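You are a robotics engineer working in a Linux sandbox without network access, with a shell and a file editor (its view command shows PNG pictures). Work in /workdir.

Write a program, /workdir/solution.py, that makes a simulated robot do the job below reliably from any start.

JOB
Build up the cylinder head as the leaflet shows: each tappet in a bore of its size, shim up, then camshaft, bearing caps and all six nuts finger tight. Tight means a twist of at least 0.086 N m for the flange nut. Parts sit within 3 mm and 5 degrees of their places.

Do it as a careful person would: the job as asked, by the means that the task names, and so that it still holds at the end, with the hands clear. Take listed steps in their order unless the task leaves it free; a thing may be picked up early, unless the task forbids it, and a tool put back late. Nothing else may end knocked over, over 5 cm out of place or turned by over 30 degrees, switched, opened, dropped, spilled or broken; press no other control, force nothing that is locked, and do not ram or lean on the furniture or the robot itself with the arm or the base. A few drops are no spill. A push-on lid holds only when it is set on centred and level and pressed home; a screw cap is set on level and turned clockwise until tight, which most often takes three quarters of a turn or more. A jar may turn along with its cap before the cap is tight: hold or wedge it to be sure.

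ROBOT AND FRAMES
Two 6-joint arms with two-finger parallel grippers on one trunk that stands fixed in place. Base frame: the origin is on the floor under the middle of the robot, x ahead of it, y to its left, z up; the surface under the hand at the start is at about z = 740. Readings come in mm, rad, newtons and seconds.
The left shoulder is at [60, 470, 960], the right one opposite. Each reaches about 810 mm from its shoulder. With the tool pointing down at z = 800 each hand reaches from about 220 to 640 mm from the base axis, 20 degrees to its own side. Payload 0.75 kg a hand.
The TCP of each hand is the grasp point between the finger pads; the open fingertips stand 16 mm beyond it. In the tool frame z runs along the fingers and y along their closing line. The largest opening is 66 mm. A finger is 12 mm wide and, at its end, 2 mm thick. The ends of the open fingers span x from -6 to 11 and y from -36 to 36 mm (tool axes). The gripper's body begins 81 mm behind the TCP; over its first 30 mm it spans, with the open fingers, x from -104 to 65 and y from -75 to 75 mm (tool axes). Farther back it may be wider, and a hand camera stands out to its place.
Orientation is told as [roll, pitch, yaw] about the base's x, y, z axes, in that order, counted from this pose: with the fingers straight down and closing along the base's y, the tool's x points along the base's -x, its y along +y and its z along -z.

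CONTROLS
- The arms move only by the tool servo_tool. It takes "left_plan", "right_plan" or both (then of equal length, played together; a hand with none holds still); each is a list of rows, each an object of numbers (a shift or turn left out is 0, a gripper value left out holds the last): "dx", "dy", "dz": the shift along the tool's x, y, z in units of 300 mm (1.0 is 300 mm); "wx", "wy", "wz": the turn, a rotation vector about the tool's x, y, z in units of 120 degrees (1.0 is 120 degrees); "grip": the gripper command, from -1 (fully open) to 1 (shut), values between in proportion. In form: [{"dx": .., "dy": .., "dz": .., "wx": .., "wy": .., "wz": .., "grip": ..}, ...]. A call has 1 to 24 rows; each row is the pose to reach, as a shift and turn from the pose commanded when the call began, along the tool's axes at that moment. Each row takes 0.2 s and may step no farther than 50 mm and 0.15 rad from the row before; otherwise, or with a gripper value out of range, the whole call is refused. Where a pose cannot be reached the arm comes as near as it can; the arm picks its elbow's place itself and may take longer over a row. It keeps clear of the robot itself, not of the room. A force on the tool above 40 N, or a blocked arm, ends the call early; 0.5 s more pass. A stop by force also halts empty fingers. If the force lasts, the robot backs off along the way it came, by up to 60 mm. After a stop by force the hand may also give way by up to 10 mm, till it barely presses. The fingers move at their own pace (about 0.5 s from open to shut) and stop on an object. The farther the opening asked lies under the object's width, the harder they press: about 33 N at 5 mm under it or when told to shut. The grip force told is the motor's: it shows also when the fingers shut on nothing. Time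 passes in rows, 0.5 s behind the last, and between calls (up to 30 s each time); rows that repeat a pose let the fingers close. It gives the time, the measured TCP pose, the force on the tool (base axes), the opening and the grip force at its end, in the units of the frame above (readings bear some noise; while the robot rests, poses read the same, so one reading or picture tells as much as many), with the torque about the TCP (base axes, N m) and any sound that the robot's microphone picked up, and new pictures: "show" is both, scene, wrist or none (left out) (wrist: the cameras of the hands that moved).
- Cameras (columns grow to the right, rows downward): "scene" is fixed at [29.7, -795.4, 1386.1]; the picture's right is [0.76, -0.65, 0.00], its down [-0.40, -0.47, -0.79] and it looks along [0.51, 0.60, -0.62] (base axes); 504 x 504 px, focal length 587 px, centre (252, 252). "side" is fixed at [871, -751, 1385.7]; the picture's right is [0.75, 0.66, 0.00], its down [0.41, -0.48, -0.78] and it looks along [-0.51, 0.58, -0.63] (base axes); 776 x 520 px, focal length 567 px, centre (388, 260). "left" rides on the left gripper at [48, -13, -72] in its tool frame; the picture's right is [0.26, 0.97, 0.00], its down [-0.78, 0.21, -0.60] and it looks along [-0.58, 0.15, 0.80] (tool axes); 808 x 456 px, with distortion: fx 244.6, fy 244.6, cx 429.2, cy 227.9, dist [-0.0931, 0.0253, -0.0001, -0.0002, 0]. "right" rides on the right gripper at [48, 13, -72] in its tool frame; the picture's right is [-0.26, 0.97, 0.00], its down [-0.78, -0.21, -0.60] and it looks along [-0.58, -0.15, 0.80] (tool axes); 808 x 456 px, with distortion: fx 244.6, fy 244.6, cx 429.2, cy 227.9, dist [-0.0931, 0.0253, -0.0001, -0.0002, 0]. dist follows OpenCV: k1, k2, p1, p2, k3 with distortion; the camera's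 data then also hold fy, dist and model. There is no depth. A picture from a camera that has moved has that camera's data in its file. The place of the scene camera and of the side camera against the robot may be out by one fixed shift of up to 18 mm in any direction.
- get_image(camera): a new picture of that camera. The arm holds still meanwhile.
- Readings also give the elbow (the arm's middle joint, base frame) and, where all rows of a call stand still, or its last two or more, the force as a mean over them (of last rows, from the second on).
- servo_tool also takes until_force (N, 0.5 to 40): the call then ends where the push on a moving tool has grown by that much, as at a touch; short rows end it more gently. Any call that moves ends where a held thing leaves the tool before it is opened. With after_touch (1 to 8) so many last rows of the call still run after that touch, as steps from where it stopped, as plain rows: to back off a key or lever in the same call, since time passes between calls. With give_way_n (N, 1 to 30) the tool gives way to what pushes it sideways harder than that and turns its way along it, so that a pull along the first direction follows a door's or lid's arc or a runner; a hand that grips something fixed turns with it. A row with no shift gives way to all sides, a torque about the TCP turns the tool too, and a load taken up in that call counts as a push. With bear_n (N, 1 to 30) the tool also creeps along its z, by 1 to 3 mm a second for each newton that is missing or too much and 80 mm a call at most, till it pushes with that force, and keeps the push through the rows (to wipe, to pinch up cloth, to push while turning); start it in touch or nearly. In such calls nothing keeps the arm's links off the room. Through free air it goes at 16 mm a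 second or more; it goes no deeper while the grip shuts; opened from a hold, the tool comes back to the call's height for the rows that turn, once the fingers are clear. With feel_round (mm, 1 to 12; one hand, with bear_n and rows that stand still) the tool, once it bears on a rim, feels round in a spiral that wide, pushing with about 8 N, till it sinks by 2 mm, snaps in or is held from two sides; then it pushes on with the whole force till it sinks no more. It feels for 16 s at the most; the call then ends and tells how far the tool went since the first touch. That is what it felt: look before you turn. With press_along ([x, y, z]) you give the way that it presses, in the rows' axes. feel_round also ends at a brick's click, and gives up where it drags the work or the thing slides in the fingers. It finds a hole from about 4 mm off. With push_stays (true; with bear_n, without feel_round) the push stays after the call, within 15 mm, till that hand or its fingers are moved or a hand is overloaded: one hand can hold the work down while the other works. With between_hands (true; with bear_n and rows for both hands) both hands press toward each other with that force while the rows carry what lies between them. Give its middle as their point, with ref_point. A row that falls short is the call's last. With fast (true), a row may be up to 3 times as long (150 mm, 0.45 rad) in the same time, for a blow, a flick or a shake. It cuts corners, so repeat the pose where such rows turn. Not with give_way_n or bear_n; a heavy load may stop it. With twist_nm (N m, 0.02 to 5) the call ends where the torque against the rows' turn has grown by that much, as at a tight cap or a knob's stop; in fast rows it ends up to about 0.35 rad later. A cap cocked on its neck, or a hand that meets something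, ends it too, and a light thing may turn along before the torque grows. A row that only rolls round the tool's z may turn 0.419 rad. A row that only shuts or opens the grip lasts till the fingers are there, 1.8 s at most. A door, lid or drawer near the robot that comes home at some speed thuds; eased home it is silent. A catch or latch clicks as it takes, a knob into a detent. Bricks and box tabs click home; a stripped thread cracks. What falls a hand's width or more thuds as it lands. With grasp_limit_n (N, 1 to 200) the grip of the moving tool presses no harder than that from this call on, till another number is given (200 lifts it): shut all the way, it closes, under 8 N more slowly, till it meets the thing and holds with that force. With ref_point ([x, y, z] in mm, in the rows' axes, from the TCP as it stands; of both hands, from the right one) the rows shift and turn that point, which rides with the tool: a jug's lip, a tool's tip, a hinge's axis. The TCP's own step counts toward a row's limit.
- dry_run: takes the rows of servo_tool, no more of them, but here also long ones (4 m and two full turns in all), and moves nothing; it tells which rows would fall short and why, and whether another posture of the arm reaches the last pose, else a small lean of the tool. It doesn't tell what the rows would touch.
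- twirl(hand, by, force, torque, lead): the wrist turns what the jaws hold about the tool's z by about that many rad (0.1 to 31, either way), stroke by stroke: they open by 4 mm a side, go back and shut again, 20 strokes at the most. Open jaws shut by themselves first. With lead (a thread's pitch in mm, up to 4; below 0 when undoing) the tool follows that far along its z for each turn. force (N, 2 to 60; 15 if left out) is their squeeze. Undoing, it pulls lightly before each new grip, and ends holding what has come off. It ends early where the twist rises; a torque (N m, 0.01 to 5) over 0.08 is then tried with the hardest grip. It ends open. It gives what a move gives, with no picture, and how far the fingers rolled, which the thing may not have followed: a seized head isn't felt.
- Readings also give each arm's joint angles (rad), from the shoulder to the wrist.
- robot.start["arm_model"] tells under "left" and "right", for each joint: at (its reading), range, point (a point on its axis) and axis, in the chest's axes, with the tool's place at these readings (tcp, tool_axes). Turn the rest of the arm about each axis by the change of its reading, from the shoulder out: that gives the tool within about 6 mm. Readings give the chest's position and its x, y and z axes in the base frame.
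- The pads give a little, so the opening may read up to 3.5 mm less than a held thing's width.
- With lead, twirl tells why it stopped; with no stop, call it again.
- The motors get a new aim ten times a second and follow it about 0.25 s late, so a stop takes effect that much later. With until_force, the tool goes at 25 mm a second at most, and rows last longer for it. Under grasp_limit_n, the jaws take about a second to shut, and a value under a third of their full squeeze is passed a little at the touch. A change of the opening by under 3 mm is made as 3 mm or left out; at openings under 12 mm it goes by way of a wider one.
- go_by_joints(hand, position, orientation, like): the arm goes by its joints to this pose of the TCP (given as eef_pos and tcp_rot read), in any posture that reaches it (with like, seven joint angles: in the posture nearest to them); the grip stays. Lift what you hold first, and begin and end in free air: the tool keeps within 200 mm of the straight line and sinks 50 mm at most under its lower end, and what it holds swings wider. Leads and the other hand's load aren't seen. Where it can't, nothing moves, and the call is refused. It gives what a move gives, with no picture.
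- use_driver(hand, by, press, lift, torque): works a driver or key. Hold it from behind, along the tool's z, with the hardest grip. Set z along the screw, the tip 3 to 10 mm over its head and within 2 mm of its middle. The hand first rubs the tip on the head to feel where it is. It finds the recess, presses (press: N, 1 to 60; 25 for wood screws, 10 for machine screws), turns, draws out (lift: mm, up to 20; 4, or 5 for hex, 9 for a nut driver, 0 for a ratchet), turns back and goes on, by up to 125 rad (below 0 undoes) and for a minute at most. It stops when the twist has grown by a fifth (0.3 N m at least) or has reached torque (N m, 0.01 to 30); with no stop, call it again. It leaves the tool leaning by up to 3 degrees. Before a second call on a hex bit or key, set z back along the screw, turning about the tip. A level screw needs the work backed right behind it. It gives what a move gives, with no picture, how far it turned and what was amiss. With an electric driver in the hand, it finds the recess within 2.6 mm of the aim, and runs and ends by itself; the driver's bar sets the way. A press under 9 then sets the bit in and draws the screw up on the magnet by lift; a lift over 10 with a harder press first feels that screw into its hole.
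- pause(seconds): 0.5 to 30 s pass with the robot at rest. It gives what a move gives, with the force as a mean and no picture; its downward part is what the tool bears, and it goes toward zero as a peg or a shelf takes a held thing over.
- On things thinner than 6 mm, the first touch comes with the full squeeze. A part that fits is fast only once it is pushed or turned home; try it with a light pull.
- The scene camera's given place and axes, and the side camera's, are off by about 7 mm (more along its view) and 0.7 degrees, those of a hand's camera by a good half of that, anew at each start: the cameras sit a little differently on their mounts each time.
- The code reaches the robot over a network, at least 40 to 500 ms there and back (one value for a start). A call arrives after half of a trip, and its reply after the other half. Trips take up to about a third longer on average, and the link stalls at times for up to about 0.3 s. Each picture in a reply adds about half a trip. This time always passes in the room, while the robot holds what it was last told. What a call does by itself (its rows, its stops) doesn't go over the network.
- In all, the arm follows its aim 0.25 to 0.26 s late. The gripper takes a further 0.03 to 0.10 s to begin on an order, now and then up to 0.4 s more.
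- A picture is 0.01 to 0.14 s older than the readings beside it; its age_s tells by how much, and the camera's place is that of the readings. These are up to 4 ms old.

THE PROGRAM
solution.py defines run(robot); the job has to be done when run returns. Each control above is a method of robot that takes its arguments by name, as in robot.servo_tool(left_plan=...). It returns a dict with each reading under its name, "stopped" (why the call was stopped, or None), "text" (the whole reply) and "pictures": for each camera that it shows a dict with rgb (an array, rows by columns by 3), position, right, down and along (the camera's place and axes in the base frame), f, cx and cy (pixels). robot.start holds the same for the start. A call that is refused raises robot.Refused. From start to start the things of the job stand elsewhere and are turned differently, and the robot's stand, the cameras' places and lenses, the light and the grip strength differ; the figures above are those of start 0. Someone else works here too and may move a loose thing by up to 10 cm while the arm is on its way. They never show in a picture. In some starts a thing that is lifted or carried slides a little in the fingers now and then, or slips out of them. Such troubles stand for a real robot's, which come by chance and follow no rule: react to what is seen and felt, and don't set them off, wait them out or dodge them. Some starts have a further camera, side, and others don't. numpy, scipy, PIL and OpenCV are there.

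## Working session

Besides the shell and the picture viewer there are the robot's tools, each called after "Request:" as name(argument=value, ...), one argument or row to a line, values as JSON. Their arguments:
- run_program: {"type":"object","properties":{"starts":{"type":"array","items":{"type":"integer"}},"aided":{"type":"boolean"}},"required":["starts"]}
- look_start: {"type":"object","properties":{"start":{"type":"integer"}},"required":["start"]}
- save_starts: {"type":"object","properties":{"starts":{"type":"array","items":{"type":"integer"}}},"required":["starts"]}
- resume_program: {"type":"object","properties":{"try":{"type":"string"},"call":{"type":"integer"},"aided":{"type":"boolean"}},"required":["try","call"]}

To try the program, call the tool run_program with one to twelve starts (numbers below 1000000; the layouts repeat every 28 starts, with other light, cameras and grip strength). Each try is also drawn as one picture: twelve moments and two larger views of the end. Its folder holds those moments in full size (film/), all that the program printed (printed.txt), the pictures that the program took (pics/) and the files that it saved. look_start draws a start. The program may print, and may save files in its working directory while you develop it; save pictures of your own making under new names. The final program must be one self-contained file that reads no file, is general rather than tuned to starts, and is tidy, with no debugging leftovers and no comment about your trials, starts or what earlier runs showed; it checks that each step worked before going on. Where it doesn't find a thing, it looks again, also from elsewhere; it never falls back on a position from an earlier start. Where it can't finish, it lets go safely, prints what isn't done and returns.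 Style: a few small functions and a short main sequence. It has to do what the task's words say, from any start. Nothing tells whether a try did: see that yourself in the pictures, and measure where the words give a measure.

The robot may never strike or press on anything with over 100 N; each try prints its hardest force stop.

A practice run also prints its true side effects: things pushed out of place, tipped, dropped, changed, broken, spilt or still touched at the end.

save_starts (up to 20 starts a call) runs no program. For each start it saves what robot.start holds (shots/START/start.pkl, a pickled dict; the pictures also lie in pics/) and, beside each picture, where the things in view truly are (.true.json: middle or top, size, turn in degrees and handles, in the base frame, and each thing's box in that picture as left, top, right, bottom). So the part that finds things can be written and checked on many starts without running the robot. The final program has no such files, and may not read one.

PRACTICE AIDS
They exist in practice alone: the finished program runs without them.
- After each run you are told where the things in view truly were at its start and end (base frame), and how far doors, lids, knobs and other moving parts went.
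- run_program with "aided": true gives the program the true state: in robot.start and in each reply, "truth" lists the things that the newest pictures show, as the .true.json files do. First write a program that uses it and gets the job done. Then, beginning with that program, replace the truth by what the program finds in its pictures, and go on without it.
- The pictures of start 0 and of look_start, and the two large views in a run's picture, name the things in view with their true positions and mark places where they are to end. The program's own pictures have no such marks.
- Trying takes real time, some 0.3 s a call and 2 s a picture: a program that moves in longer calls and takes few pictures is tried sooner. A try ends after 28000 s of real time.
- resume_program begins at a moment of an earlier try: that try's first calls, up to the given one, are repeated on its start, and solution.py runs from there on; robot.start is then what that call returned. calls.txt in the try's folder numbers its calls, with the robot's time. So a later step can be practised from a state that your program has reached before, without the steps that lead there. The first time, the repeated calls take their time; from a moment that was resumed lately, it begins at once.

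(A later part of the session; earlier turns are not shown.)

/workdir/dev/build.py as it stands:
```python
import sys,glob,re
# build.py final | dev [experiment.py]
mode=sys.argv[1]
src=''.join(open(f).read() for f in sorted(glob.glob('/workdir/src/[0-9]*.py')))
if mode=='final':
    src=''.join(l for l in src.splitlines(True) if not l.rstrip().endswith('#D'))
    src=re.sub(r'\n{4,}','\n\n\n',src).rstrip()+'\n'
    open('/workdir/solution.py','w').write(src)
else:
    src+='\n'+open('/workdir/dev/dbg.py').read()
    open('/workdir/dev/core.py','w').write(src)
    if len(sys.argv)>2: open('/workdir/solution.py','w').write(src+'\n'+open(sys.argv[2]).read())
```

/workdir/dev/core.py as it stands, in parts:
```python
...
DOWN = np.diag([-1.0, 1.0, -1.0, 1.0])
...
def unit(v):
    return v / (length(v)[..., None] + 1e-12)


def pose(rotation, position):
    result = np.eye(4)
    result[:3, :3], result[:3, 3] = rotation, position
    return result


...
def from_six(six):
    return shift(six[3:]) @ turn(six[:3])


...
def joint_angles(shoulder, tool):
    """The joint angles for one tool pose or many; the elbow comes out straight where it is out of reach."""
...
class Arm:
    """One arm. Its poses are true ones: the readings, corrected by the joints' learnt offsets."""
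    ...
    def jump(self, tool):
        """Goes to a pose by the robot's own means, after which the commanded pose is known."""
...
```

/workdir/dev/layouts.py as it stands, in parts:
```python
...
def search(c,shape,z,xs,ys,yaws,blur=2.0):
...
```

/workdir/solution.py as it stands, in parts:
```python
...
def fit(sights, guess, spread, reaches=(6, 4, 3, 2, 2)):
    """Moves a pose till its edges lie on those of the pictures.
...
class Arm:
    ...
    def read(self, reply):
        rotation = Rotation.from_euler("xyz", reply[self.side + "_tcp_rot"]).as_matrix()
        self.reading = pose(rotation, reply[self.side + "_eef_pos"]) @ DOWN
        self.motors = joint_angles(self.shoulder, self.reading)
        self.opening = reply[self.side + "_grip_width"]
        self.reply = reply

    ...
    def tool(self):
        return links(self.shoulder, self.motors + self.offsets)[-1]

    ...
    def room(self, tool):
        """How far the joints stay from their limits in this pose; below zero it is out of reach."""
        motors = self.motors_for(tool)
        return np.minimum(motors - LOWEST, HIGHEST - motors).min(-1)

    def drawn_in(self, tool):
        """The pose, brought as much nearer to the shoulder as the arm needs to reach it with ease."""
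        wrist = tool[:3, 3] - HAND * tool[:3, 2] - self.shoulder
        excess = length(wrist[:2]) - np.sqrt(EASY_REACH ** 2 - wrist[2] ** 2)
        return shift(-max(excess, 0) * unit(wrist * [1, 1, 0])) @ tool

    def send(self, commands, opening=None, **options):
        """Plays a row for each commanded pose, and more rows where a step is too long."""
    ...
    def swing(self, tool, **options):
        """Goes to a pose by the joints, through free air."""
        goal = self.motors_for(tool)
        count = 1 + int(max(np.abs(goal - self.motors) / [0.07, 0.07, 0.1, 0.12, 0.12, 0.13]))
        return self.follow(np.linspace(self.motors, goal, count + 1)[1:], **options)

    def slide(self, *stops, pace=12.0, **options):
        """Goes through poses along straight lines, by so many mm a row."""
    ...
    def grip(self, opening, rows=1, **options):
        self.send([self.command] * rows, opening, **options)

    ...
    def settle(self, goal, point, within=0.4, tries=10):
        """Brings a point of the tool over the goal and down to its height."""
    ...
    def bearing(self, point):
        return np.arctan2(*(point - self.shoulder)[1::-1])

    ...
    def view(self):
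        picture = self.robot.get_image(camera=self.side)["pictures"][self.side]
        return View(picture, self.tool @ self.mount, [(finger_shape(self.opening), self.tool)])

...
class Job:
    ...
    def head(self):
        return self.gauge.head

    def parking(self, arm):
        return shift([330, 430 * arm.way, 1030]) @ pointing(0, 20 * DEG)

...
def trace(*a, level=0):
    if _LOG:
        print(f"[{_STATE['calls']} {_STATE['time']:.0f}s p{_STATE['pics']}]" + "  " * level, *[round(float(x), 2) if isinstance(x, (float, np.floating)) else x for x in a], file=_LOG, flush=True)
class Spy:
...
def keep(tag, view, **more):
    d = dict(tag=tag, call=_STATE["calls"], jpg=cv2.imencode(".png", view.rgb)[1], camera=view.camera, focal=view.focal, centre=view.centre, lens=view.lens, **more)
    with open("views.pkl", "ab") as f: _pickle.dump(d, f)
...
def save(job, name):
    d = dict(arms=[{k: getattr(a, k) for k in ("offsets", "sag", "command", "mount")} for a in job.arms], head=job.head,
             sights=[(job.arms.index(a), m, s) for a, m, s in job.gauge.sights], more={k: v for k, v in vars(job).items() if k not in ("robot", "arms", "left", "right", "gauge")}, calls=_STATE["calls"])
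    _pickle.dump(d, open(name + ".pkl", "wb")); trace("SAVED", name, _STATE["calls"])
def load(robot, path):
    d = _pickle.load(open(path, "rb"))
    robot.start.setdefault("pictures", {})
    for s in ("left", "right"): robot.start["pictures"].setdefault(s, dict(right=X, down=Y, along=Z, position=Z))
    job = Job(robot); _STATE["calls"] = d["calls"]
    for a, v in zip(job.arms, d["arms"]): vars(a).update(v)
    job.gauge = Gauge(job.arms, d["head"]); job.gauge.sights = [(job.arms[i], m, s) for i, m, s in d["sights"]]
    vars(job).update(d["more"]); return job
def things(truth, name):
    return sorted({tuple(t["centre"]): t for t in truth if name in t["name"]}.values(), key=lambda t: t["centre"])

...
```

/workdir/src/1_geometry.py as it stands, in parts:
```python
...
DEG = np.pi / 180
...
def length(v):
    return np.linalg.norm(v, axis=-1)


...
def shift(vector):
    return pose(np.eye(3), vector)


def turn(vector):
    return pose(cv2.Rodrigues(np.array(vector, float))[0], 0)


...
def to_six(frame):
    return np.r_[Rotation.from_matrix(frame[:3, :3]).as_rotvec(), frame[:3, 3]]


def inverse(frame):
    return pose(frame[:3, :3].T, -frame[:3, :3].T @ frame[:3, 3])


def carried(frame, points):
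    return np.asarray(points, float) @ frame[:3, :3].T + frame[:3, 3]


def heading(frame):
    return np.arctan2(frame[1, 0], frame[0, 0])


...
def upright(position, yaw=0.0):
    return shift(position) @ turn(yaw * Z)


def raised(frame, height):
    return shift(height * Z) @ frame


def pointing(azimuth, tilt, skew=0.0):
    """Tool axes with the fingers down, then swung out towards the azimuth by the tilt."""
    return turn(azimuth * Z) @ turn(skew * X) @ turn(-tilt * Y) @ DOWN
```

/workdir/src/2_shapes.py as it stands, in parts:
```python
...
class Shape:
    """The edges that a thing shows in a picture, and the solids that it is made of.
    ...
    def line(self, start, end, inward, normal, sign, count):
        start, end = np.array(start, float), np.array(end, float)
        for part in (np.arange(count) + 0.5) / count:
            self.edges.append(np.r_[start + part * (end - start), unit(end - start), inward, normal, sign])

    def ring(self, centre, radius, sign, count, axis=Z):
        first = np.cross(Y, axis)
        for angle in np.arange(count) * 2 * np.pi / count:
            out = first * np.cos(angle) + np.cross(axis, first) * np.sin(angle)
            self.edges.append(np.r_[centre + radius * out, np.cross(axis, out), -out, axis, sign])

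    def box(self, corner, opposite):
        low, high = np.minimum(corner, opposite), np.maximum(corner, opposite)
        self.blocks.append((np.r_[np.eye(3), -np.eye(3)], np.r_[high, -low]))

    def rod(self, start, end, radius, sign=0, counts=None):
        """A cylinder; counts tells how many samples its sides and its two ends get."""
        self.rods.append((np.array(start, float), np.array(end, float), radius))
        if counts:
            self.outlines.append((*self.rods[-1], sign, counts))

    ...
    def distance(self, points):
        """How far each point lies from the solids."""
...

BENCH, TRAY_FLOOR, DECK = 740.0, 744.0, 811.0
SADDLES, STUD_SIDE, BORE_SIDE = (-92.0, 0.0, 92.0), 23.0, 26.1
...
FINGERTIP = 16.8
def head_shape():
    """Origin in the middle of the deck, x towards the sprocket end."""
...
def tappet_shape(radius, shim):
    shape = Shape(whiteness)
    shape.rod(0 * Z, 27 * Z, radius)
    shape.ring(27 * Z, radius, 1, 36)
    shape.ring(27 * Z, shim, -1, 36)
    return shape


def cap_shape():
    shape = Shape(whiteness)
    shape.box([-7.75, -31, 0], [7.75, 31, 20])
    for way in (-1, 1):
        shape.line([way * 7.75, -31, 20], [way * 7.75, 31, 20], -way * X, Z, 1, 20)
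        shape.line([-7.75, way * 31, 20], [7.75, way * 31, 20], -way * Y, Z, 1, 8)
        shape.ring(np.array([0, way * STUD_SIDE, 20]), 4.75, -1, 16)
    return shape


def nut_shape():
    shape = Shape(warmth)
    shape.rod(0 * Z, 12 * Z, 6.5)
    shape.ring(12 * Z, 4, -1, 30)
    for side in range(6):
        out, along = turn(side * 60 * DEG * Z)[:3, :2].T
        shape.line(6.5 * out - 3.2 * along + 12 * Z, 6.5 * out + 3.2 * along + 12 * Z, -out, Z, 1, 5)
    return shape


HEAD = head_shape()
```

View /workdir/tmp/a.png

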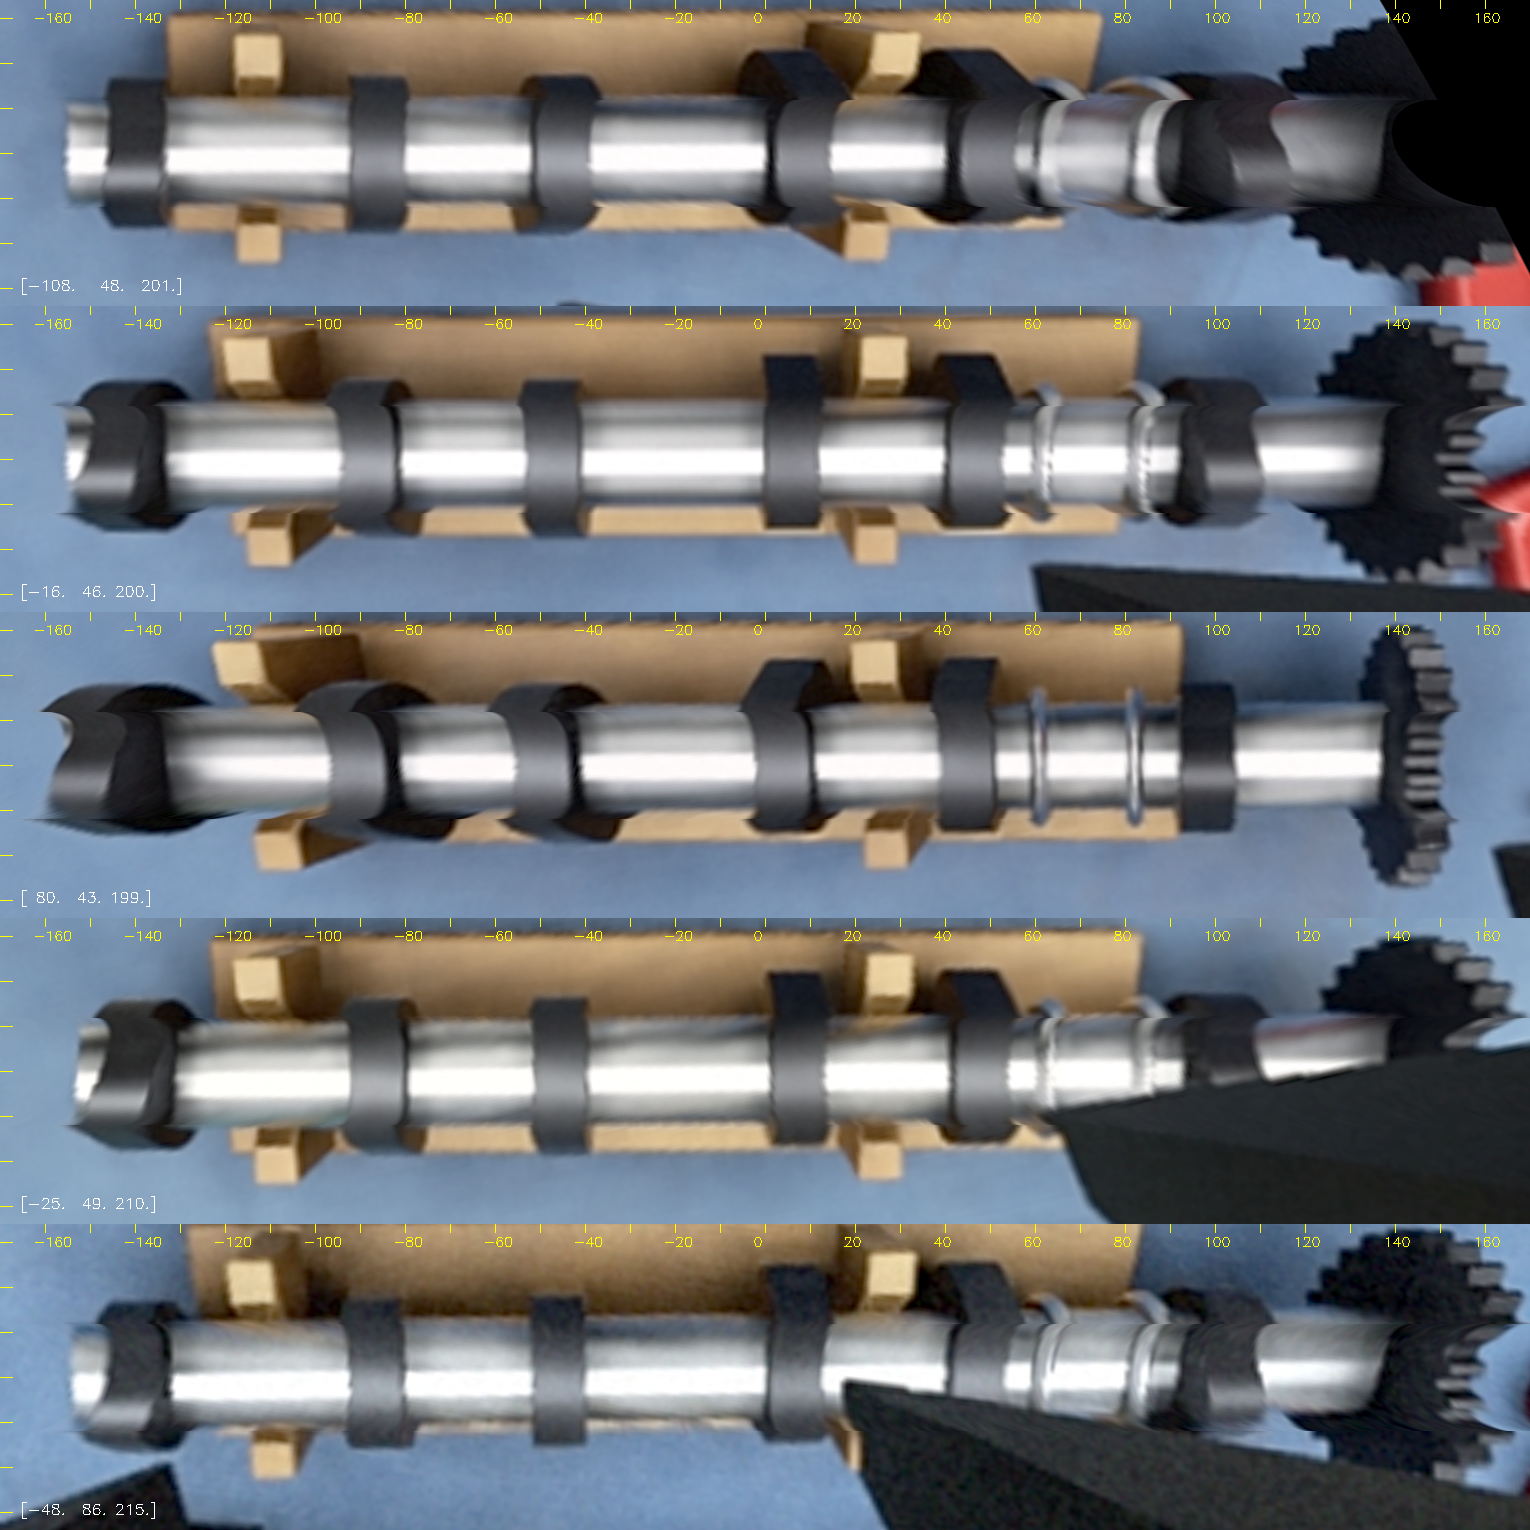

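```bash
cd /workdir; python3 - <<'E'
s=open('src/2_shapes.py').read()
s=s.replace('740.0, 744.0, 811.0','740.0, 744.0, 814.0')
old=s[s.index('def cap_shape'):s.index('HEAD = head_shape()')]
s=s.replace(old,'''def cap_shape():
    shape = Shape(whiteness)
    shape.box([-7.9, -31.85, 0], [7.9, 31.85, 20])
    for way in (-1, 1):
        shape.line([way * 7.9, -31, 20], [way * 7.9, 31, 20], -way * X, Z, 1, 20)
        shape.line([-7, way * 31.85, 20], [7, way * 31.85, 20], -way * Y, Z, 1, 8)
        shape.ring(np.array([0, way * STUD_SIDE, 20]), 4.45, -1, 16)
    return shape


def nut_shape():
    shape = Shape(warmth)
    shape.rod(0 * Z, 12 * Z, 6.6)
    shape.ring(12 * Z, 4.08, -1, 30)
    for side in range(6):
        out, along = turn(side * 60 * DEG * Z)[:3, :2].T
        shape.line(6.66 * out - 3.2 * along + 12 * Z, 6.66 * out + 3.2 * along + 12 * Z, -out, Z, 1, 5)
    return shape


def camshaft_shape():
    """Origin in the middle journal, x towards the sprocket."""
    shape = Shape()
    shape.rod(-133.3 * X, 173.7 * X, 12, 0, (60, 6, 0))
    for saddle in SADDLES:
        for lobe in (saddle - BORE_SIDE, saddle + BORE_SIDE):
            shape.rod((lobe - 6) * X, (lobe + 6) * X, 15.5, -1, (4, 10, 10))
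    for collar in (81, 103):
        shape.rod((collar - 1.5) * X, (collar + 1.5) * X, 15.5)
    shape.rod(157.7 * X, 167 * X, 28, -1, (2, 20, 20))
    return shape


def gripper_points(closed, opening):
    """Points on the skin of the hand, with the fingers anywhere between the two openings."""
    points = []
    for back in (0, 2, 5, 9, 14, 20, 26, 33, 40, 47, 54, 61, 70, 80):
        thin = -1.5 - 0.36 * min(back, 60), 7.8 + 0.21 * min(back, 60) + 8 * (48 < back < 70)
        wide = closed / 2 + 0.1 * back, opening / 2 + 2.3 + 0.41 * min(back, 48)
        points += itertools.product(np.linspace(*thin, 3 + back // 20), [*wide, *np.negative(wide)], [FINGERTIP - back])
    points += itertools.product((-22, 25), np.linspace(-77, 77, 11), (-81, -100))
    points += itertools.product((-30, 30), (-35, 35), (-130, -165, -200))
    bumps = (47, -80), (57, -70), (66, -80), (57, -90), (35, -80), (-50, -112), (-75, -102), (-104, -90), (-115, -115)
    return np.array(points + [(x, y, z) for x, z in bumps for y in (-24, -8, 8, 24)])


''')
open('src/2_shapes.py','w').write(s)
s=open('src/1_geometry.py').read()
s=s.replace('''    return np.asarray(points, float) @ frame[:3, :3].T + frame[:3, 3]
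''','''    """Where the points lie that ride with a frame, or with each of many frames."""
    origin = frame[:3, 3] if frame.ndim == 2 else frame[:, None, :3, 3]
    return np.asarray(points, float) @ np.swapaxes(frame[..., :3, :3], -1, -2) + origin
''')
open('src/1_geometry.py','w').write(s)
E
cat > dev/lab.py <<'E'
LARGE,SMALL,CAP,NUT,CAM=tappet_shape(16.25,13.75),tappet_shape(14,11.2),cap_shape(),nut_shape(),camshaft_shape()
def gap(job,tools,pts,more=()):
    P=carried(tools,pts);d=P[...,2]-TRAY_FLOOR
    for sh,F in [(HEAD,job.head),*more]: d=np.minimum(d,sh.distance(carried(inverse(F),P)))
    return d.min(-1)
def travel(job,arm,T,h=930):
    up=lambda F:arm.drawn_in(raised(F,max(0,h-F[2,3])))
    if arm.tool[2,3]<h-5: assert arm.slide(up(arm.tool))
    assert arm.swing(up(T));assert arm.slide(T)
def spot(job,arm,sh,F,tag='look',spread=(.004,.004,.1,8,8,3),reaches=(12,8,5,3,2,2)):
    v=arm.view();G,share,n=fit([(v,sh)],F,spread,reaches)
    trace(tag,'moved',(to_six(inverse(F)@G)*[57,57,57,1,1,1]).round(2),share,n)
    keep(tag,v,tool=arm.tool,opening=arm.opening,frame=G,head=job.head,truth=job.robot.truth)
    return G
def see_head(job,arm,H=None):
    return spot(job,arm,HEAD,job.head if H is None else H,'head',(.01,.01,.01,3,3,3),(5,4,3,2,2))
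def tell(job,name,near):
    t=min(things(job.robot.truth,name),key=lambda t:length(np.array(t['centre'])-near));trace('TRUTH',t['name'],t['centre'],t['yaw'],t['tilt'],t['foot_top_z']);return t
PAD=np.array([3,0,12.])
def hold(point,az,tilt,skew=0): return shift(point)@pointing(az,tilt*DEG,skew*DEG)@shift(-PAD)
def pick(job,arm,sh,F,G,width,more=14,**kw):
    arm.grip(min(66,width+more+16))
    travel(job,arm,raised(F@G,45));F=spot(job,arm,sh,F,'hover',**kw)
    arm.slide(raised(F@G,22),pace=8);F=spot(job,arm,sh,F,'near',**kw)
    arm.grip(width+more)
    arm.slide(raised(F@G,3),pace=5);arm.settle((F@G)[:3,3],0*Z,.8);F=spot(job,arm,sh,F,'at',**kw)
    rel=inverse(arm.tool)@F;trace('rel err',to_six(G@rel)*[57,57,57,1,1,1])
    arm.grip(0,3);trace('opening',arm.opening,arm.reply[arm.side+'_finger_force'])
    arm.slide(raised(arm.tool,40),pace=6)
    F=spot(job,arm,sh,arm.tool@rel,'held',spread=(.05,.05,.05,3,3,3));trace('held err',to_six(G@inverse(arm.tool)@F)*[57,57,57,1,1,1],'w',arm.opening)
    return inverse(arm.tool)@F,rel
def lower(job,arm,rel,goal,steps,d=1.5):
    for i in range(steps):
        arm.send([raised(arm.command,-d)]*2);trace('lower',(carried(arm.tool,rel[:3,3])-goal).round(2),'w',arm.opening)
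E
cat > dev/x4.py <<'E'
def run(robot):
    robot=Spy(robot);job=load(robot,'/workdir/runs/012_start24/a.pkl');L,R=job.arms
    trace('head',job.head[:3,3],heading(job.head))
    for name,sh,w,u,at,tilt,off in (('large',LARGE,33,118.1,[446,215],20,0),('small',SMALL,28,65.9,[461,146],25,0)):
        F=upright([at[0]+3.5,at[1],741.5]);b=L.bearing(F[:3,3])
        G=hold([0,0,22],b,tilt)
        rel,rel0=pick(job,L,sh,F,G,w,spread=(.004,.004,1e-3,8,8,3))
        goal=job.head@shift([u,0,0]);pts=gripper_points(w,w+5)
        c=[upright(goal[:3,3]+[0,0,-4],a*DEG)@G for a in range(-180,180,5)]
        ok=np.minimum(L.room(np.array(c)),L.room(raised(np.array(c),25)))>0;g=gap(job,np.array(c),pts);i=np.argmax(np.where(ok,np.minimum(g,4)+.1*L.room(np.array(c)),-9));trace('place',i*5-180,g[i],ok[i])
        P=upright(goal[:3,3],(i*5-180)*DEG)
        travel(job,L,raised(P@inverse(rel),20));H=see_head(job,L)
        rel2=inverse(L.tool)@spot(job,L,sh,L.tool@rel,'held2',spread=(.05,.05,.001,3,3,3))
        p=carried(H,[u,0,0]);P[:3,3]=p
        L.slide(raised(P@inverse(rel),5),pace=4);H=see_head(job,L,H);p=carried(H,[u,0,0])
        L.settle(p+2*Z,rel[:3,3]);H=see_head(job,L,H);p=carried(H,[u,0,0]);L.settle(p+1.5*Z,rel[:3,3])
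        lower(job,L,rel,p,6);see_head(job,L,H);tell(job,name,p)
        L.grip(w+6,3);see_head(job,L,H);tell(job,name,p);L.slide(raised(L.tool,25),pace=5);see_head(job,L,H);tell(job,name,p)
        save(job,name)
    travel(job,L,job.parking(L));save(job,'b')
E
cat > dev/go.sh <<'E'
cd /workdir; cat dev/lab.py dev/$1 > tmp/exp.py; python3 dev/build.py dev tmp/exp.py; python3 -m py_compile solution.py && echo built
E
sh dev/go.sh x4.py; tail -3 runs/012_start24/calls.txt | cut -c1-200;  grep SAVED runs/012_start24/trace.txt
```

```text
built
92 147.0 s get_image
93 148.2 s servo_tool
94 151.2 s servo_tool
[94 151s p92] SAVED a 94
```

Request:
resume_program(
  try="012_start24",
  call=94,
  aided=true,
)

```text
start 24: the program crashed; ended at 220 s after 54 calls; force stops 0; side effects: ch exhaust0 is still touched; picture: runs/013_start24/film.png
truly, at the start (base frame, mm): large tappet middle [446.0, 215.0, 757.0], turned -78.0 degrees; small tappet middle [461.0, 146.0, 757.0], turned -78.0 degrees; large tappet middle [400.0, 133.0, 757.0], turned -78.0 degrees; small tappet middle [507.0, 227.0, 757.0], turned -78.0 degrees; large tappet middle [386.0, 202.0, 757.0], turned -78.0 degrees; small tappet middle [521.0, 159.0, 757.0], turned -78.0 degrees; camshaft middle [284.0, -154.0, 780.0], turned -103.0 degrees; bearing cap middle [513.0, -390.0, 754.0], turned -95.0 degrees; bearing cap middle [508.0, -447.0, 754.0], turned -95.0 degrees; bearing cap middle [503.0, -505.0, 754.0], turned -95.0 degrees; flange nut middle [434.0, -383.0, 750.0], turned -95.0 degrees; flange nut middle [388.0, -379.0, 750.0], turned -95.0 degrees; flange nut middle [429.0, -440.0, 750.0], turned -95.0 degrees; flange nut middle [383.0, -436.0, 750.0],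 turned -95.0 degrees; flange nut middle [424.0, -498.0, 750.0], turned -95.0 degrees; flange nut middle [378.0, -494.0, 750.0], turned -95.0 degrees
truly, at the end (base frame, mm): large tappet middle [450.0, -42.0, 811.0], turned -119.0 degrees; small tappet middle [327.0, 69.0, 908.0], turned 105.0 degrees; large tappet middle [400.0, 133.0, 757.0], turned -78.0 degrees; small tappet middle [507.0, 227.0, 757.0], turned -78.0 degrees; large tappet middle [386.0, 202.0, 757.0], turned -78.0 degrees; small tappet middle [521.0, 159.0, 757.0], turned -78.0 degrees; camshaft middle [284.0, -154.0, 780.0], turned -103.0 degrees; bearing cap middle [513.0, -390.0, 754.0], turned -95.0 degrees; bearing cap middle [508.0, -447.0, 754.0], turned -95.0 degrees; bearing cap middle [503.0, -505.0, 754.0], turned -95.0 degrees; flange nut middle [434.0, -383.0, 750.0], turned -95.0 degrees; flange nut middle [388.0, -379.0, 750.0], turned -95.0 degrees; flange nut middle [399.0, -408.0, 750.0], turned -97.0 degrees; flange nut middle [383.0, -436.0, 750.0], turned -95.0 degrees; flange nut middle [424.0, -498.0, 750.0], turned -95.0 degrees; flange nut middle [378.0, -494.0, 750.0], turned -95.0 degrees
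Traceback (most recent call last):
  File "solution.py", line 809, in run
    travel(job,L,raised(P@inverse(rel),20));H=see_head(job,L)
    ~~~~~~^^^^^^^^^^^^^^^^^^^^^^^^^^^^^^^^^
  File "solution.py", line 772, in travel
    assert arm.swing(up(T));assert arm.slide(T)
                                   ~~~~~~~~~^^^
  File "solution.py", line 556, in slide
    return self.follow(self.motors_for(np.array(path)), **options)
           ~~~~~~~~~~~^^^^^^^^^^^^^^^^^^^^^^^^^^^^^^^^^^^^^^^^^^^^
  File "solution.py", line 539, in follow
    raise Trouble("the way is out of reach")
<run_path>.Trouble: the way is out of reach
```

```bash
cd /workdir; cut -c1-170 runs/013_start24/trace.txt | head -90; tail -2 runs/013_start24/calls.txt
```

```text
[94 0s p0] head [ 453.18 -159.72  810.88] 1.57
[95 152s p0]     send left 1 at [ 326.9  432.6 1035.7] e [ -0. -19.  -0.  -1.  -0.  -1.] w 63.0 F [4.8, -1.9, 1.2] 
[96 155s p0]     send left 11 at [449.9 214.8 933.4] e [ -4.   1. -13.  -3.  -6.   2.] w 63.0 F [-4.3, 3.9, -0.1] 
[97 158s p0]     send left 10 at [447.7 215.3 820.7] e [-0. -1. -3. 10.  2. -8.] w 63.0 F [0.1, -0.7, 2.2] 
[98 158s p98] hover moved [-0.   -0.01 -0.    0.15 -0.84  0.46] 0.99 71
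[99 159s p98]     send left 3 at [450.1 214.8 799.1] e [ -3.  -4.  -7.   1. -12.  -5.] w 63.0 F [-3.1, 3.1, 2.9] 
[100 159s p100] near moved [-0.    0.    0.   -2.05  1.37 -1.02] 0.93 67
[101 161s p100]     send left 1 at [451.5 214.3 799.7] e [-2. -3. -8. -7. -3.  3.] w 47.2 F [-3.8, 3.4, 1.3] 
[102 162s p100]     send left 5 at [446.  215.6 778. ] e [-0. -3.  2.  7. -7. -7.] w 47.2 F [1.0, -0.7, 3.1] 
[102 162s p100]   settle [ 0.54  0.59 -2.81]
[103 163s p100]     send left 2 at [448.5 216.  775.9] e [  0.  -4. -12.   9.   3. -10.] w 47.2 F [-4.7, 1.7, 1.5] 
[103 163s p100]   settle [-1.96  0.24 -0.67]
[104 164s p100]     send left 2 at [445.9 217.  774.4] e [ -4. -18.   0.  11.  -1. -10.] w 47.2 F [2.1, -2.6, -0.6] 
[104 164s p100]   settle [ 0.63 -0.75  0.83]
[105 166s p100]     send left 2 at [446.2 216.7 774.4] e [ -4.  -3. -13.  11.  -3. -11.] w 47.2 F [-4.5, 3.1, 2.6] 
[105 166s p100]   settle [ 0.34 -0.45  0.83]
[106 166s p106] at moved [-0.01 -0.01  0.    1.2  -1.02  0.48] 0.74 53
[106 166s p106] rel err [-0.11 -0.68 -0.07  1.92 -1.54  1.35]
[107 167s p106]     send left 3 at [447.  216.1 774.6] e [ -1.  -5. -10. -11.  -3.  13.] w 31.7 F [-4.3, 4.6, 3.1] 
[107 167s p106] opening 31.7 30.7
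[108 169s p106]     send left 7 at [448.7 215.4 816.8] e [  0. -44. -10.  -5.  -2.   7.] w 31.7 F [-0.3, 0.0, -5.2] 
[109 169s p109] held moved [-0.16 -0.72  0.    0.81  0.08 -0.56] 0.81 58
[109 169s p109] held err [-0.27 -1.4  -0.07  2.73 -1.46  0.79] w 31.7
[109 169s p109] place -40 4.78 True
[110 172s p109]     send left 10 at [449.4 215.9 932.4] e [ -1. -41. -14.  -4.   1.   1.] w 31.7 F [0.3, -0.6, -5.0] 
[111 175s p109]     send left 11 at [437.9 -22.1 927.1] e [ -2.   2. -35.  -3.  15.   4.] w 31.7 F [-7.9, 9.1, -2.6] 
[112 177s p109]     send left 6 at [452.  -38.9 861.3] e [  2.  -6. -21.  -2.   0.   4.] w 31.7 F [-9.2, 11.0, -0.7] 
[113 177s p113] head moved [ 0.22 -0.05  0.02 -0.27  0.6  -0.28] 0.74 207
[114 177s p114] held2 moved [-0.39  0.33 -0.    0.29 -0.48 -0.21] 0.81 58
[115 179s p114]     send left 4 at [450.1 -38.6 844.7] e [ 2. -5. -9. -2.  2.  4.] w 31.7 F [0.2, -1.1, 1.7] 
[116 179s p116] head moved [-0.11  0.15 -0.04 -0.71  0.05  0.75] 0.72 193
[116 179s p116]   settle [ 1.83 -0.61  2.06]
[117 180s p116]     send left 2 at [452.3 -38.6 841.8] e [  2.  -5. -21.   1.   8.   1.] w 31.7 F [-8.6, 9.4, -0.5] 
[117 180s p116]   settle [-0.17 -0.69  4.93]
[118 182s p116]     send left 2 at [452.3 -38.6 841.6] e [ -4.  -4. -25.   3.   9.  -5.] w 31.7 F [-8.2, 9.9, -0.6] 
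[118 182s p116]   settle [-0.17 -0.69  5.13]
[119 183s p116]     send left 2 at [451.9 -39.2 841.5] e [ -4.  -2. -29.   3.  11.  -5.] w 31.7 F [-8.6, 10.9, -1.3] 
[119 183s p116]   settle [ 0.23 -0.09  5.23]
[120 183s p120] head moved [ 0.11 -0.05 -0.04  0.23  0.14 -0.33] 0.73 195
[120 183s p120]   settle [0.18 0.14 4.49]
[121 184s p120]     send left 2 at [451.8 -39.3 840.9] e [ -3.  -3. -24.   2.   6.  -4.] w 31.7 F [-4.9, 6.0, 0.7] 
[121 184s p120] lower [-0.29 -0.21 -3.6 ] w 31.7
[122 185s p120]     send left 2 at [451.9 -39.  838.4] e [ -3.  -5. -22.   1.   5.  -4.] w 31.7 F [-8.1, 9.7, -0.3] 
[122 185s p120] lower [-0.23  0.16 -6.11] w 31.7
[123 186s p120]     send left 2 at [452.1 -39.3 837.9] e [ -3.  -7. -15.   1.  -0.  -3.] w 31.7 F [-4.1, 6.8, 1.1] 
[123 186s p120] lower [-0.03 -0.13 -6.61] w 31.7
[124 187s p120]     send left 2 at [452.3 -39.4 837.8] e [ -4.  -5. -14.   2.  -1.  -3.] w 31.7 F [1.2, 1.4, 4.3] 
[124 187s p120] lower [ 0.19 -0.3  -6.7 ] w 31.7
[125 188s p120]     send left 2 at [452.3 -39.4 837.8] e [ -4.  -4. -11.   1.  -5.  -2.] w 31.7 F [-0.3, 3.1, 2.3] 
[125 188s p120] lower [ 0.19 -0.3  -6.7 ] w 31.7
[126 189s p120]     send left 2 at [452.3 -39.4 837.6] e [ -3.  -2. -11.  -1.  -7.  -0.] w 31.7 F [-0.1, 2.4, 4.3] 
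[126 189s p120] lower [ 0.25 -0.28 -6.89] w 31.7
[127 189s p127] head moved [-0.05  0.02 -0.02 -0.08  0.03  0.03] 0.73 191
[127 189s p127] TRUTH large tappet [450.0, -43.0, 820.0] -118.0 2 [806.0, 834.0]
[128 191s p127]     send left 3 at [452.  -40.2 835.7] e [-1. -7. -7. -4. -5.  2.] w 38.9 F [-4.7, 5.6, 1.8] 
[129 191s p129] head moved [-0.14 -0.12  0.06 -0.08 -0.06 -0.15] 0.74 201
[129 191s p129] TRUTH large tappet [450.0, -42.0, 811.0] -119.0 0 [798.0, 825.0]
[130 193s p129]     send left 5 at [451.9 -38.  854.3] e [ -1. -44. -40.  -1.  18.  -4.] w 38.9 F [1.8, -1.5, -2.7] 
[131 193s p131] head moved [-0.14  0.09  0.1  -0.1  -0.44 -0.16] 0.78 237
[131 193s p131] TRUTH large tappet [450.0, -42.0, 811.0] -119.0 0 [798.0, 825.0]
[131 193s p131] SAVED large 131
[132 194s p131]     send left 1 at [452.7 -38.4 858.7] e [ -1. -46. -21.  -1.   4.  -6.] w 58.0 F [-0.7, 0.9, -3.5] 
[133 196s p131]     send left 7 at [436.6 -18.7 924.2] e [ -1. -48.  -8.   4.   9.  -8.] w 58.0 F [9.3, -10.1, 0.5] 
[134 199s p131]     send left 9 at [462.5 147.7 930.4] e [  4. -42.  -2.   1.  -2.  -4.] w 58.0 F [6.7, -4.4, 0.0] 
[135 202s p131]     send left 10 at [462.3 147.7 820.1] e [  1.  -4.   5.  -4. -13.   2.] w 58.0 F [0.8, -1.4, 1.3] 
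[136 202s p136] hover moved [ 0.    0.    0.   -0.79  0.02 -0.29] 0.86 62
[137 203s p136]     send left 3 at [461.4 147.6 796.9] e [  1.  -4.   4.  -6. -12.   6.] w 58.0 F [1.6, -0.2, 1.8] 
[138 203s p138] near moved [ 0.01  0.01 -0.   -0.87 -0.04  0.65] 0.81 58
[139 204s p138]     send left 1 at [460.6 147.9 795.5] e [-0. -4. -2.  4. -4. -8.] w 41.8 F [-0.8, 0.5, 2.5] 
[140 206s p138]     send left 4 at [460.9 147.3 778.9] e [ -3.  -3.  -9.  21.  -9. -27.] w 41.8 F [-3.7, 3.5, 2.2] 
[140 206s p138]   settle [ 0.07  0.12 -2.86]
[141 207s p138]     send left 2 at [461.7 149.  775.7] e [ -1.  -4.  -4. -10.  -1.  11.] w 41.8 F [2.1, -0.4, 2.1] 
[141 207s p138]   settle [-0.73 -1.54  0.28]
[142 208s p138]     send left 2 at [461.5 147.5 775.9] e [ -3.  -3. -16. -12.   7.  12.] w 41.8 F [-4.5, 4.1, 1.4] 
[142 208s p138]   settle [-0.53 -0.03  0.09]
[143 208s p143] at moved [-0.01  0.02  0.   -0.69  0.66  0.23] 0.74 53
[143 208s p143] rel err [ 0.13  0.58 -0.29 -1.55  0.71  0.32]
[144 210s p143]     send left 3 at [460.8 146.6 776. ] e [ -2.  -4. -14.   4.   2.  -2.] w 26.3 F [-4.4, 4.0, 1.4] 
[144 210s p143] opening 26.3 29.9
[145 212s p143]     send left 7 at [461.8 146.4 816.8] e [ -1. -47.  -8.  -4.  -8.   4.] w 26.3 F [-0.9, -0.8, -5.3] 
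[146 212s p146] held moved [-0.4  -0.13  0.   -0.09 -0.11  0.27] 0.72 50
[146 212s p146] held err [-0.27  0.45 -0.28 -1.63  0.6   0.58] w 26.3
[146 212s p146] place -180 0.0 False
[147 215s p146]     send left 10 at [462.2 147.4 931.2] e [ -2. -41. -20.  -2.   7.   2.] w 26.3 F [0.3, -0.3, -5.4] 
[148 220s p146]     send left 24 at [331.6  68.7 928.2] e [ -3.  -6. -16.  -5.   7.   4.] w 26.6 F [-7.4, 11.0, -2.3] 
147 214.8 s servo_tool
148 220.3 s servo_tool
```

```bash
cd /workdir/dev; cat > m4.py <<'E'
from core import *
import re
rows=[l for l in open('../runs/011_start0/trace.txt')]
e=np.array([[float(x) for x in re.search(r'e \[(.*?)\]',l).group(1).split()] for l in rows])
My=np.array([float(re.search(r'M \[(.*?)\]',l).group(1).split(',')[1]) for l in rows])
T=shift([560,-470,960])@pointing(0,.35);C=[T@turn(.001*i*Y) for i in range(1,25)];B=C[-1];C+=[B@turn(.002*i*Z) for i in range(1,25)];B=C[-1];C+=[B@turn(.03*(i%2)*Z) for i in range(1,9)]
sh=np.array([60,-470,960.]);q=np.array([joint_angles(sh,c) for c in C])*1000+e
def svd(M): u,s,v=np.linalg.svd(M);return u@v
def xy(M): x=unit(M[:,0]);z=unit(np.cross(x,M[:,1]));return np.c_[x,np.cross(z,x),z]
def zy(M): z=unit(M[:,2]);x=unit(np.cross(M[:,1],z));return np.c_[x,np.cross(z,x),z]
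R_=Rotation
H={'none':lambda M:M}
for k in (.01,.005,.02):
  rd=lambda a,k=k:np.round(a/k)*k
  for nm,f in (('svd',svd),('xy',xy),('zy',zy),('q',lambda M:R_.from_matrix(M).as_matrix())): H['mat',nm,k]=lambda M,f=f,rd=rd:f(rd(M))
  for bn,Bm in (('I',np.eye(3)),('D',DOWN[:3,:3])):
    H['quat',bn,k]=lambda M,Bm=Bm,rd=rd:R_.from_quat(rd(R_.from_matrix(M@Bm).as_quat())).as_matrix()@Bm
    H['rv',bn,k]=lambda M,Bm=Bm,rd=rd:R_.from_rotvec(rd(R_.from_matrix(M@Bm).as_rotvec())).as_matrix()@Bm
    for o in('xyz','XYZ','zyz','yxz'): H['eul',o,bn,k]=lambda M,Bm=Bm,rd=rd,o=o:R_.from_euler(o,rd(R_.from_matrix(M@Bm).as_euler(o))).as_matrix()@Bm
out=[]
for n,f in H.items():
    c=np.array([joint_angles(sh,pose(f(x[:3,:3]),x[:3,3])) for x in C])*1000
    lag=c-q
    out.append((np.corrcoef(lag[:,4],My)[0,1],n,lag[24:,3:].std(0).round(1)))
out.sort(key=lambda o:-abs(o[0]))
for o in out[:6]:print(o)
print((q-q[0])[:,3:].T.round().astype(int));print((My*100).astype(int))
E
python3 m4.py 2>&1 | grep -v -i warn
```

```text
(np.float64(-0.30372420402944633), ('quat', 'I', 0.02), array([ 6.2,  2.1, 14.1]))
(np.float64(-0.30372420402944633), ('quat', 'D', 0.02), array([ 6.2,  2.1, 14.1]))
(np.float64(0.29344386630027713), ('eul', 'XYZ', 'I', 0.02), array([2.7, 2.1, 7.7]))
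(np.float64(0.2870964433605103), ('eul', 'xyz', 'I', 0.02), array([ 9.8,  2. , 14.4]))
(np.float64(-0.24799451937515735), ('eul', 'XYZ', 'D', 0.01), array([1.9, 2.1, 4.7]))
(np.float64(0.23352645893881982), ('eul', 'XYZ', 'D', 0.02), array([1.9, 2.1, 8.3]))
[[ 0  0  0  0 -4 -4 -4 -4 -4 -4 -4 -4 -4 -4 -4 -4 -4 -4 -4 -4 -4 -4 -4 -4 -4 -4 -4 -4 -4 -4  1  1  1  1  1  1  0  0  0  0  0  0  0  0  0  0  0  0  0 -2 -2 -4 -2  0 -4  0]
 [ 0  0  0  0  0  2  2  2  2  2 19 19 19 19 19 19 19 19 21 21 23 28 28 28 30 30 35 35 35 35 35 35 35 37 37 37 38 38 38 33 33 33 33 35 35 35 35 35 35 35 35 35 33 31 33 31]
 [ 0  0  0  0  0  0  0  0  0  0  0  0  0  0  0  0  0  0  0  0  0  0  0  0  0  0  5  5  5  5  5  5  5 12 12 12 21 21 21 28 28 28 28 35 35 35 35 40 68 47 73 52 64 50 70 43]]
[ 13  14  18  14 -11 -15 -14 -13 -10 -17 -17 -15 -12 -13 -13  -8 -13 -15 -12 -15 -13 -14 -15 -13 -11 -12 -13 -12 -14  -6  16  15  18 -14 -16  -2 -16 -14 -15  15  16  12  15 -12 -12  -8  -8 -14  13 -12  18 -14  15  12 -12 -15]
```

```bash
cd /workdir; cat > dev/x5.py <<'E'
def run(robot):
    robot=Spy(robot);a=Arm(robot,'right')
    T=shift([520,-470,900])@pointing(0,.55);a.jump(T)
    def go(tag,n=1,**row):
        F=a.command@from_six(np.array([row.get(k,0) for k in ("wx","wy","wz","dx","dy","dz")])*np.repeat([120*DEG,300],3))
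        r=robot.servo_tool(right_plan=[row or dict(dx=0)]*n);a.read(r);a.command=F
        trace(tag,'got',(a.reading[:3,3]-F[:3,3]).round(1),'e',(a.lag*1000).round(),'M',r['right_moment'])
    trace(a.motors)
    for i in range(4): go('same')
    for i in range(5): go('grip',3,grip=-.5+.5*(i%2))
    for i in range(6): go('dz',dz=.5/300)
    for i in range(4): go('dz+eps',dz=.5/300,wx=1e-16,wy=-1e-16)
    for i in range(6): go('tiny',wz=1e-5)
    for i in range(6): go('updown',dz=(-1)**i*4/300)
    for i in range(6): go('updown5',5,dz=(-1)**i*4/300)
    for i in range(4):
        go('roll',wz=(-1)**i*.03);go('same');go('same')
    for i in range(4):
        go('roll6',6,wz=(-1)**i*.03);go('same')
E
python3 dev/build.py dev dev/x5.py
```

```text
(no output)
```

Request:
run_program(
  starts=[24],
  aided=true,
)

```text
start 24: the program ran to its end; ended at 63 s after 58 calls; force stops 0; side effects: none; picture: runs/014_start24/film.png
truly, at the start (base frame, mm): large tappet middle [446.0, 215.0, 757.0], turned -78.0 degrees; small tappet middle [461.0, 146.0, 757.0], turned -78.0 degrees; large tappet middle [400.0, 133.0, 757.0], turned -78.0 degrees; small tappet middle [507.0, 227.0, 757.0], turned -78.0 degrees; large tappet middle [386.0, 202.0, 757.0], turned -78.0 degrees; small tappet middle [521.0, 159.0, 757.0], turned -78.0 degrees; camshaft middle [284.0, -154.0, 780.0], turned -103.0 degrees; bearing cap middle [513.0, -390.0, 754.0], turned -95.0 degrees; bearing cap middle [508.0, -447.0, 754.0], turned -95.0 degrees; bearing cap middle [503.0, -505.0, 754.0], turned -95.0 degrees; flange nut middle [434.0, -383.0, 750.0], turned -95.0 degrees; flange nut middle [388.0, -379.0, 750.0], turned -95.0 degrees; flange nut middle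 [429.0, -440.0, 750.0], turned -95.0 degrees; flange nut middle [383.0, -436.0, 750.0], turned -95.0 degrees; flange nut middle [424.0, -498.0, 750.0], turned -95.0 degrees; flange nut middle [378.0, -494.0, 750.0], turned -95.0 degrees
truly, at the end (base frame, mm): large tappet middle [446.0, 215.0, 757.0], turned -78.0 degrees; small tappet middle [461.0, 146.0, 757.0], turned -78.0 degrees; large tappet middle [400.0, 133.0, 757.0], turned -78.0 degrees; small tappet middle [507.0, 227.0, 757.0], turned -78.0 degrees; large tappet middle [386.0, 202.0, 757.0], turned -78.0 degrees; small tappet middle [521.0, 159.0, 757.0], turned -78.0 degrees; camshaft middle [284.0, -154.0, 780.0], turned -103.0 degrees; bearing cap middle [513.0, -390.0, 754.0], turned -95.0 degrees; bearing cap middle [508.0, -447.0, 754.0], turned -95.0 degrees; bearing cap middle [503.0, -505.0, 754.0], turned -95.0 degrees; flange nut middle [434.0, -383.0, 750.0], turned -95.0 degrees; flange nut middle [388.0, -379.0, 750.0], turned -95.0 degrees; flange nut middle [429.0, -440.0, 750.0], turned -95.0 degrees; flange nut middle [383.0, -436.0, 750.0], turned -95.0 degrees; flange nut middle [424.0, -498.0, 750.0], turned -95.0 degrees; flange nut middle [378.0, -494.0, 750.0], turned -95.0 degrees
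```

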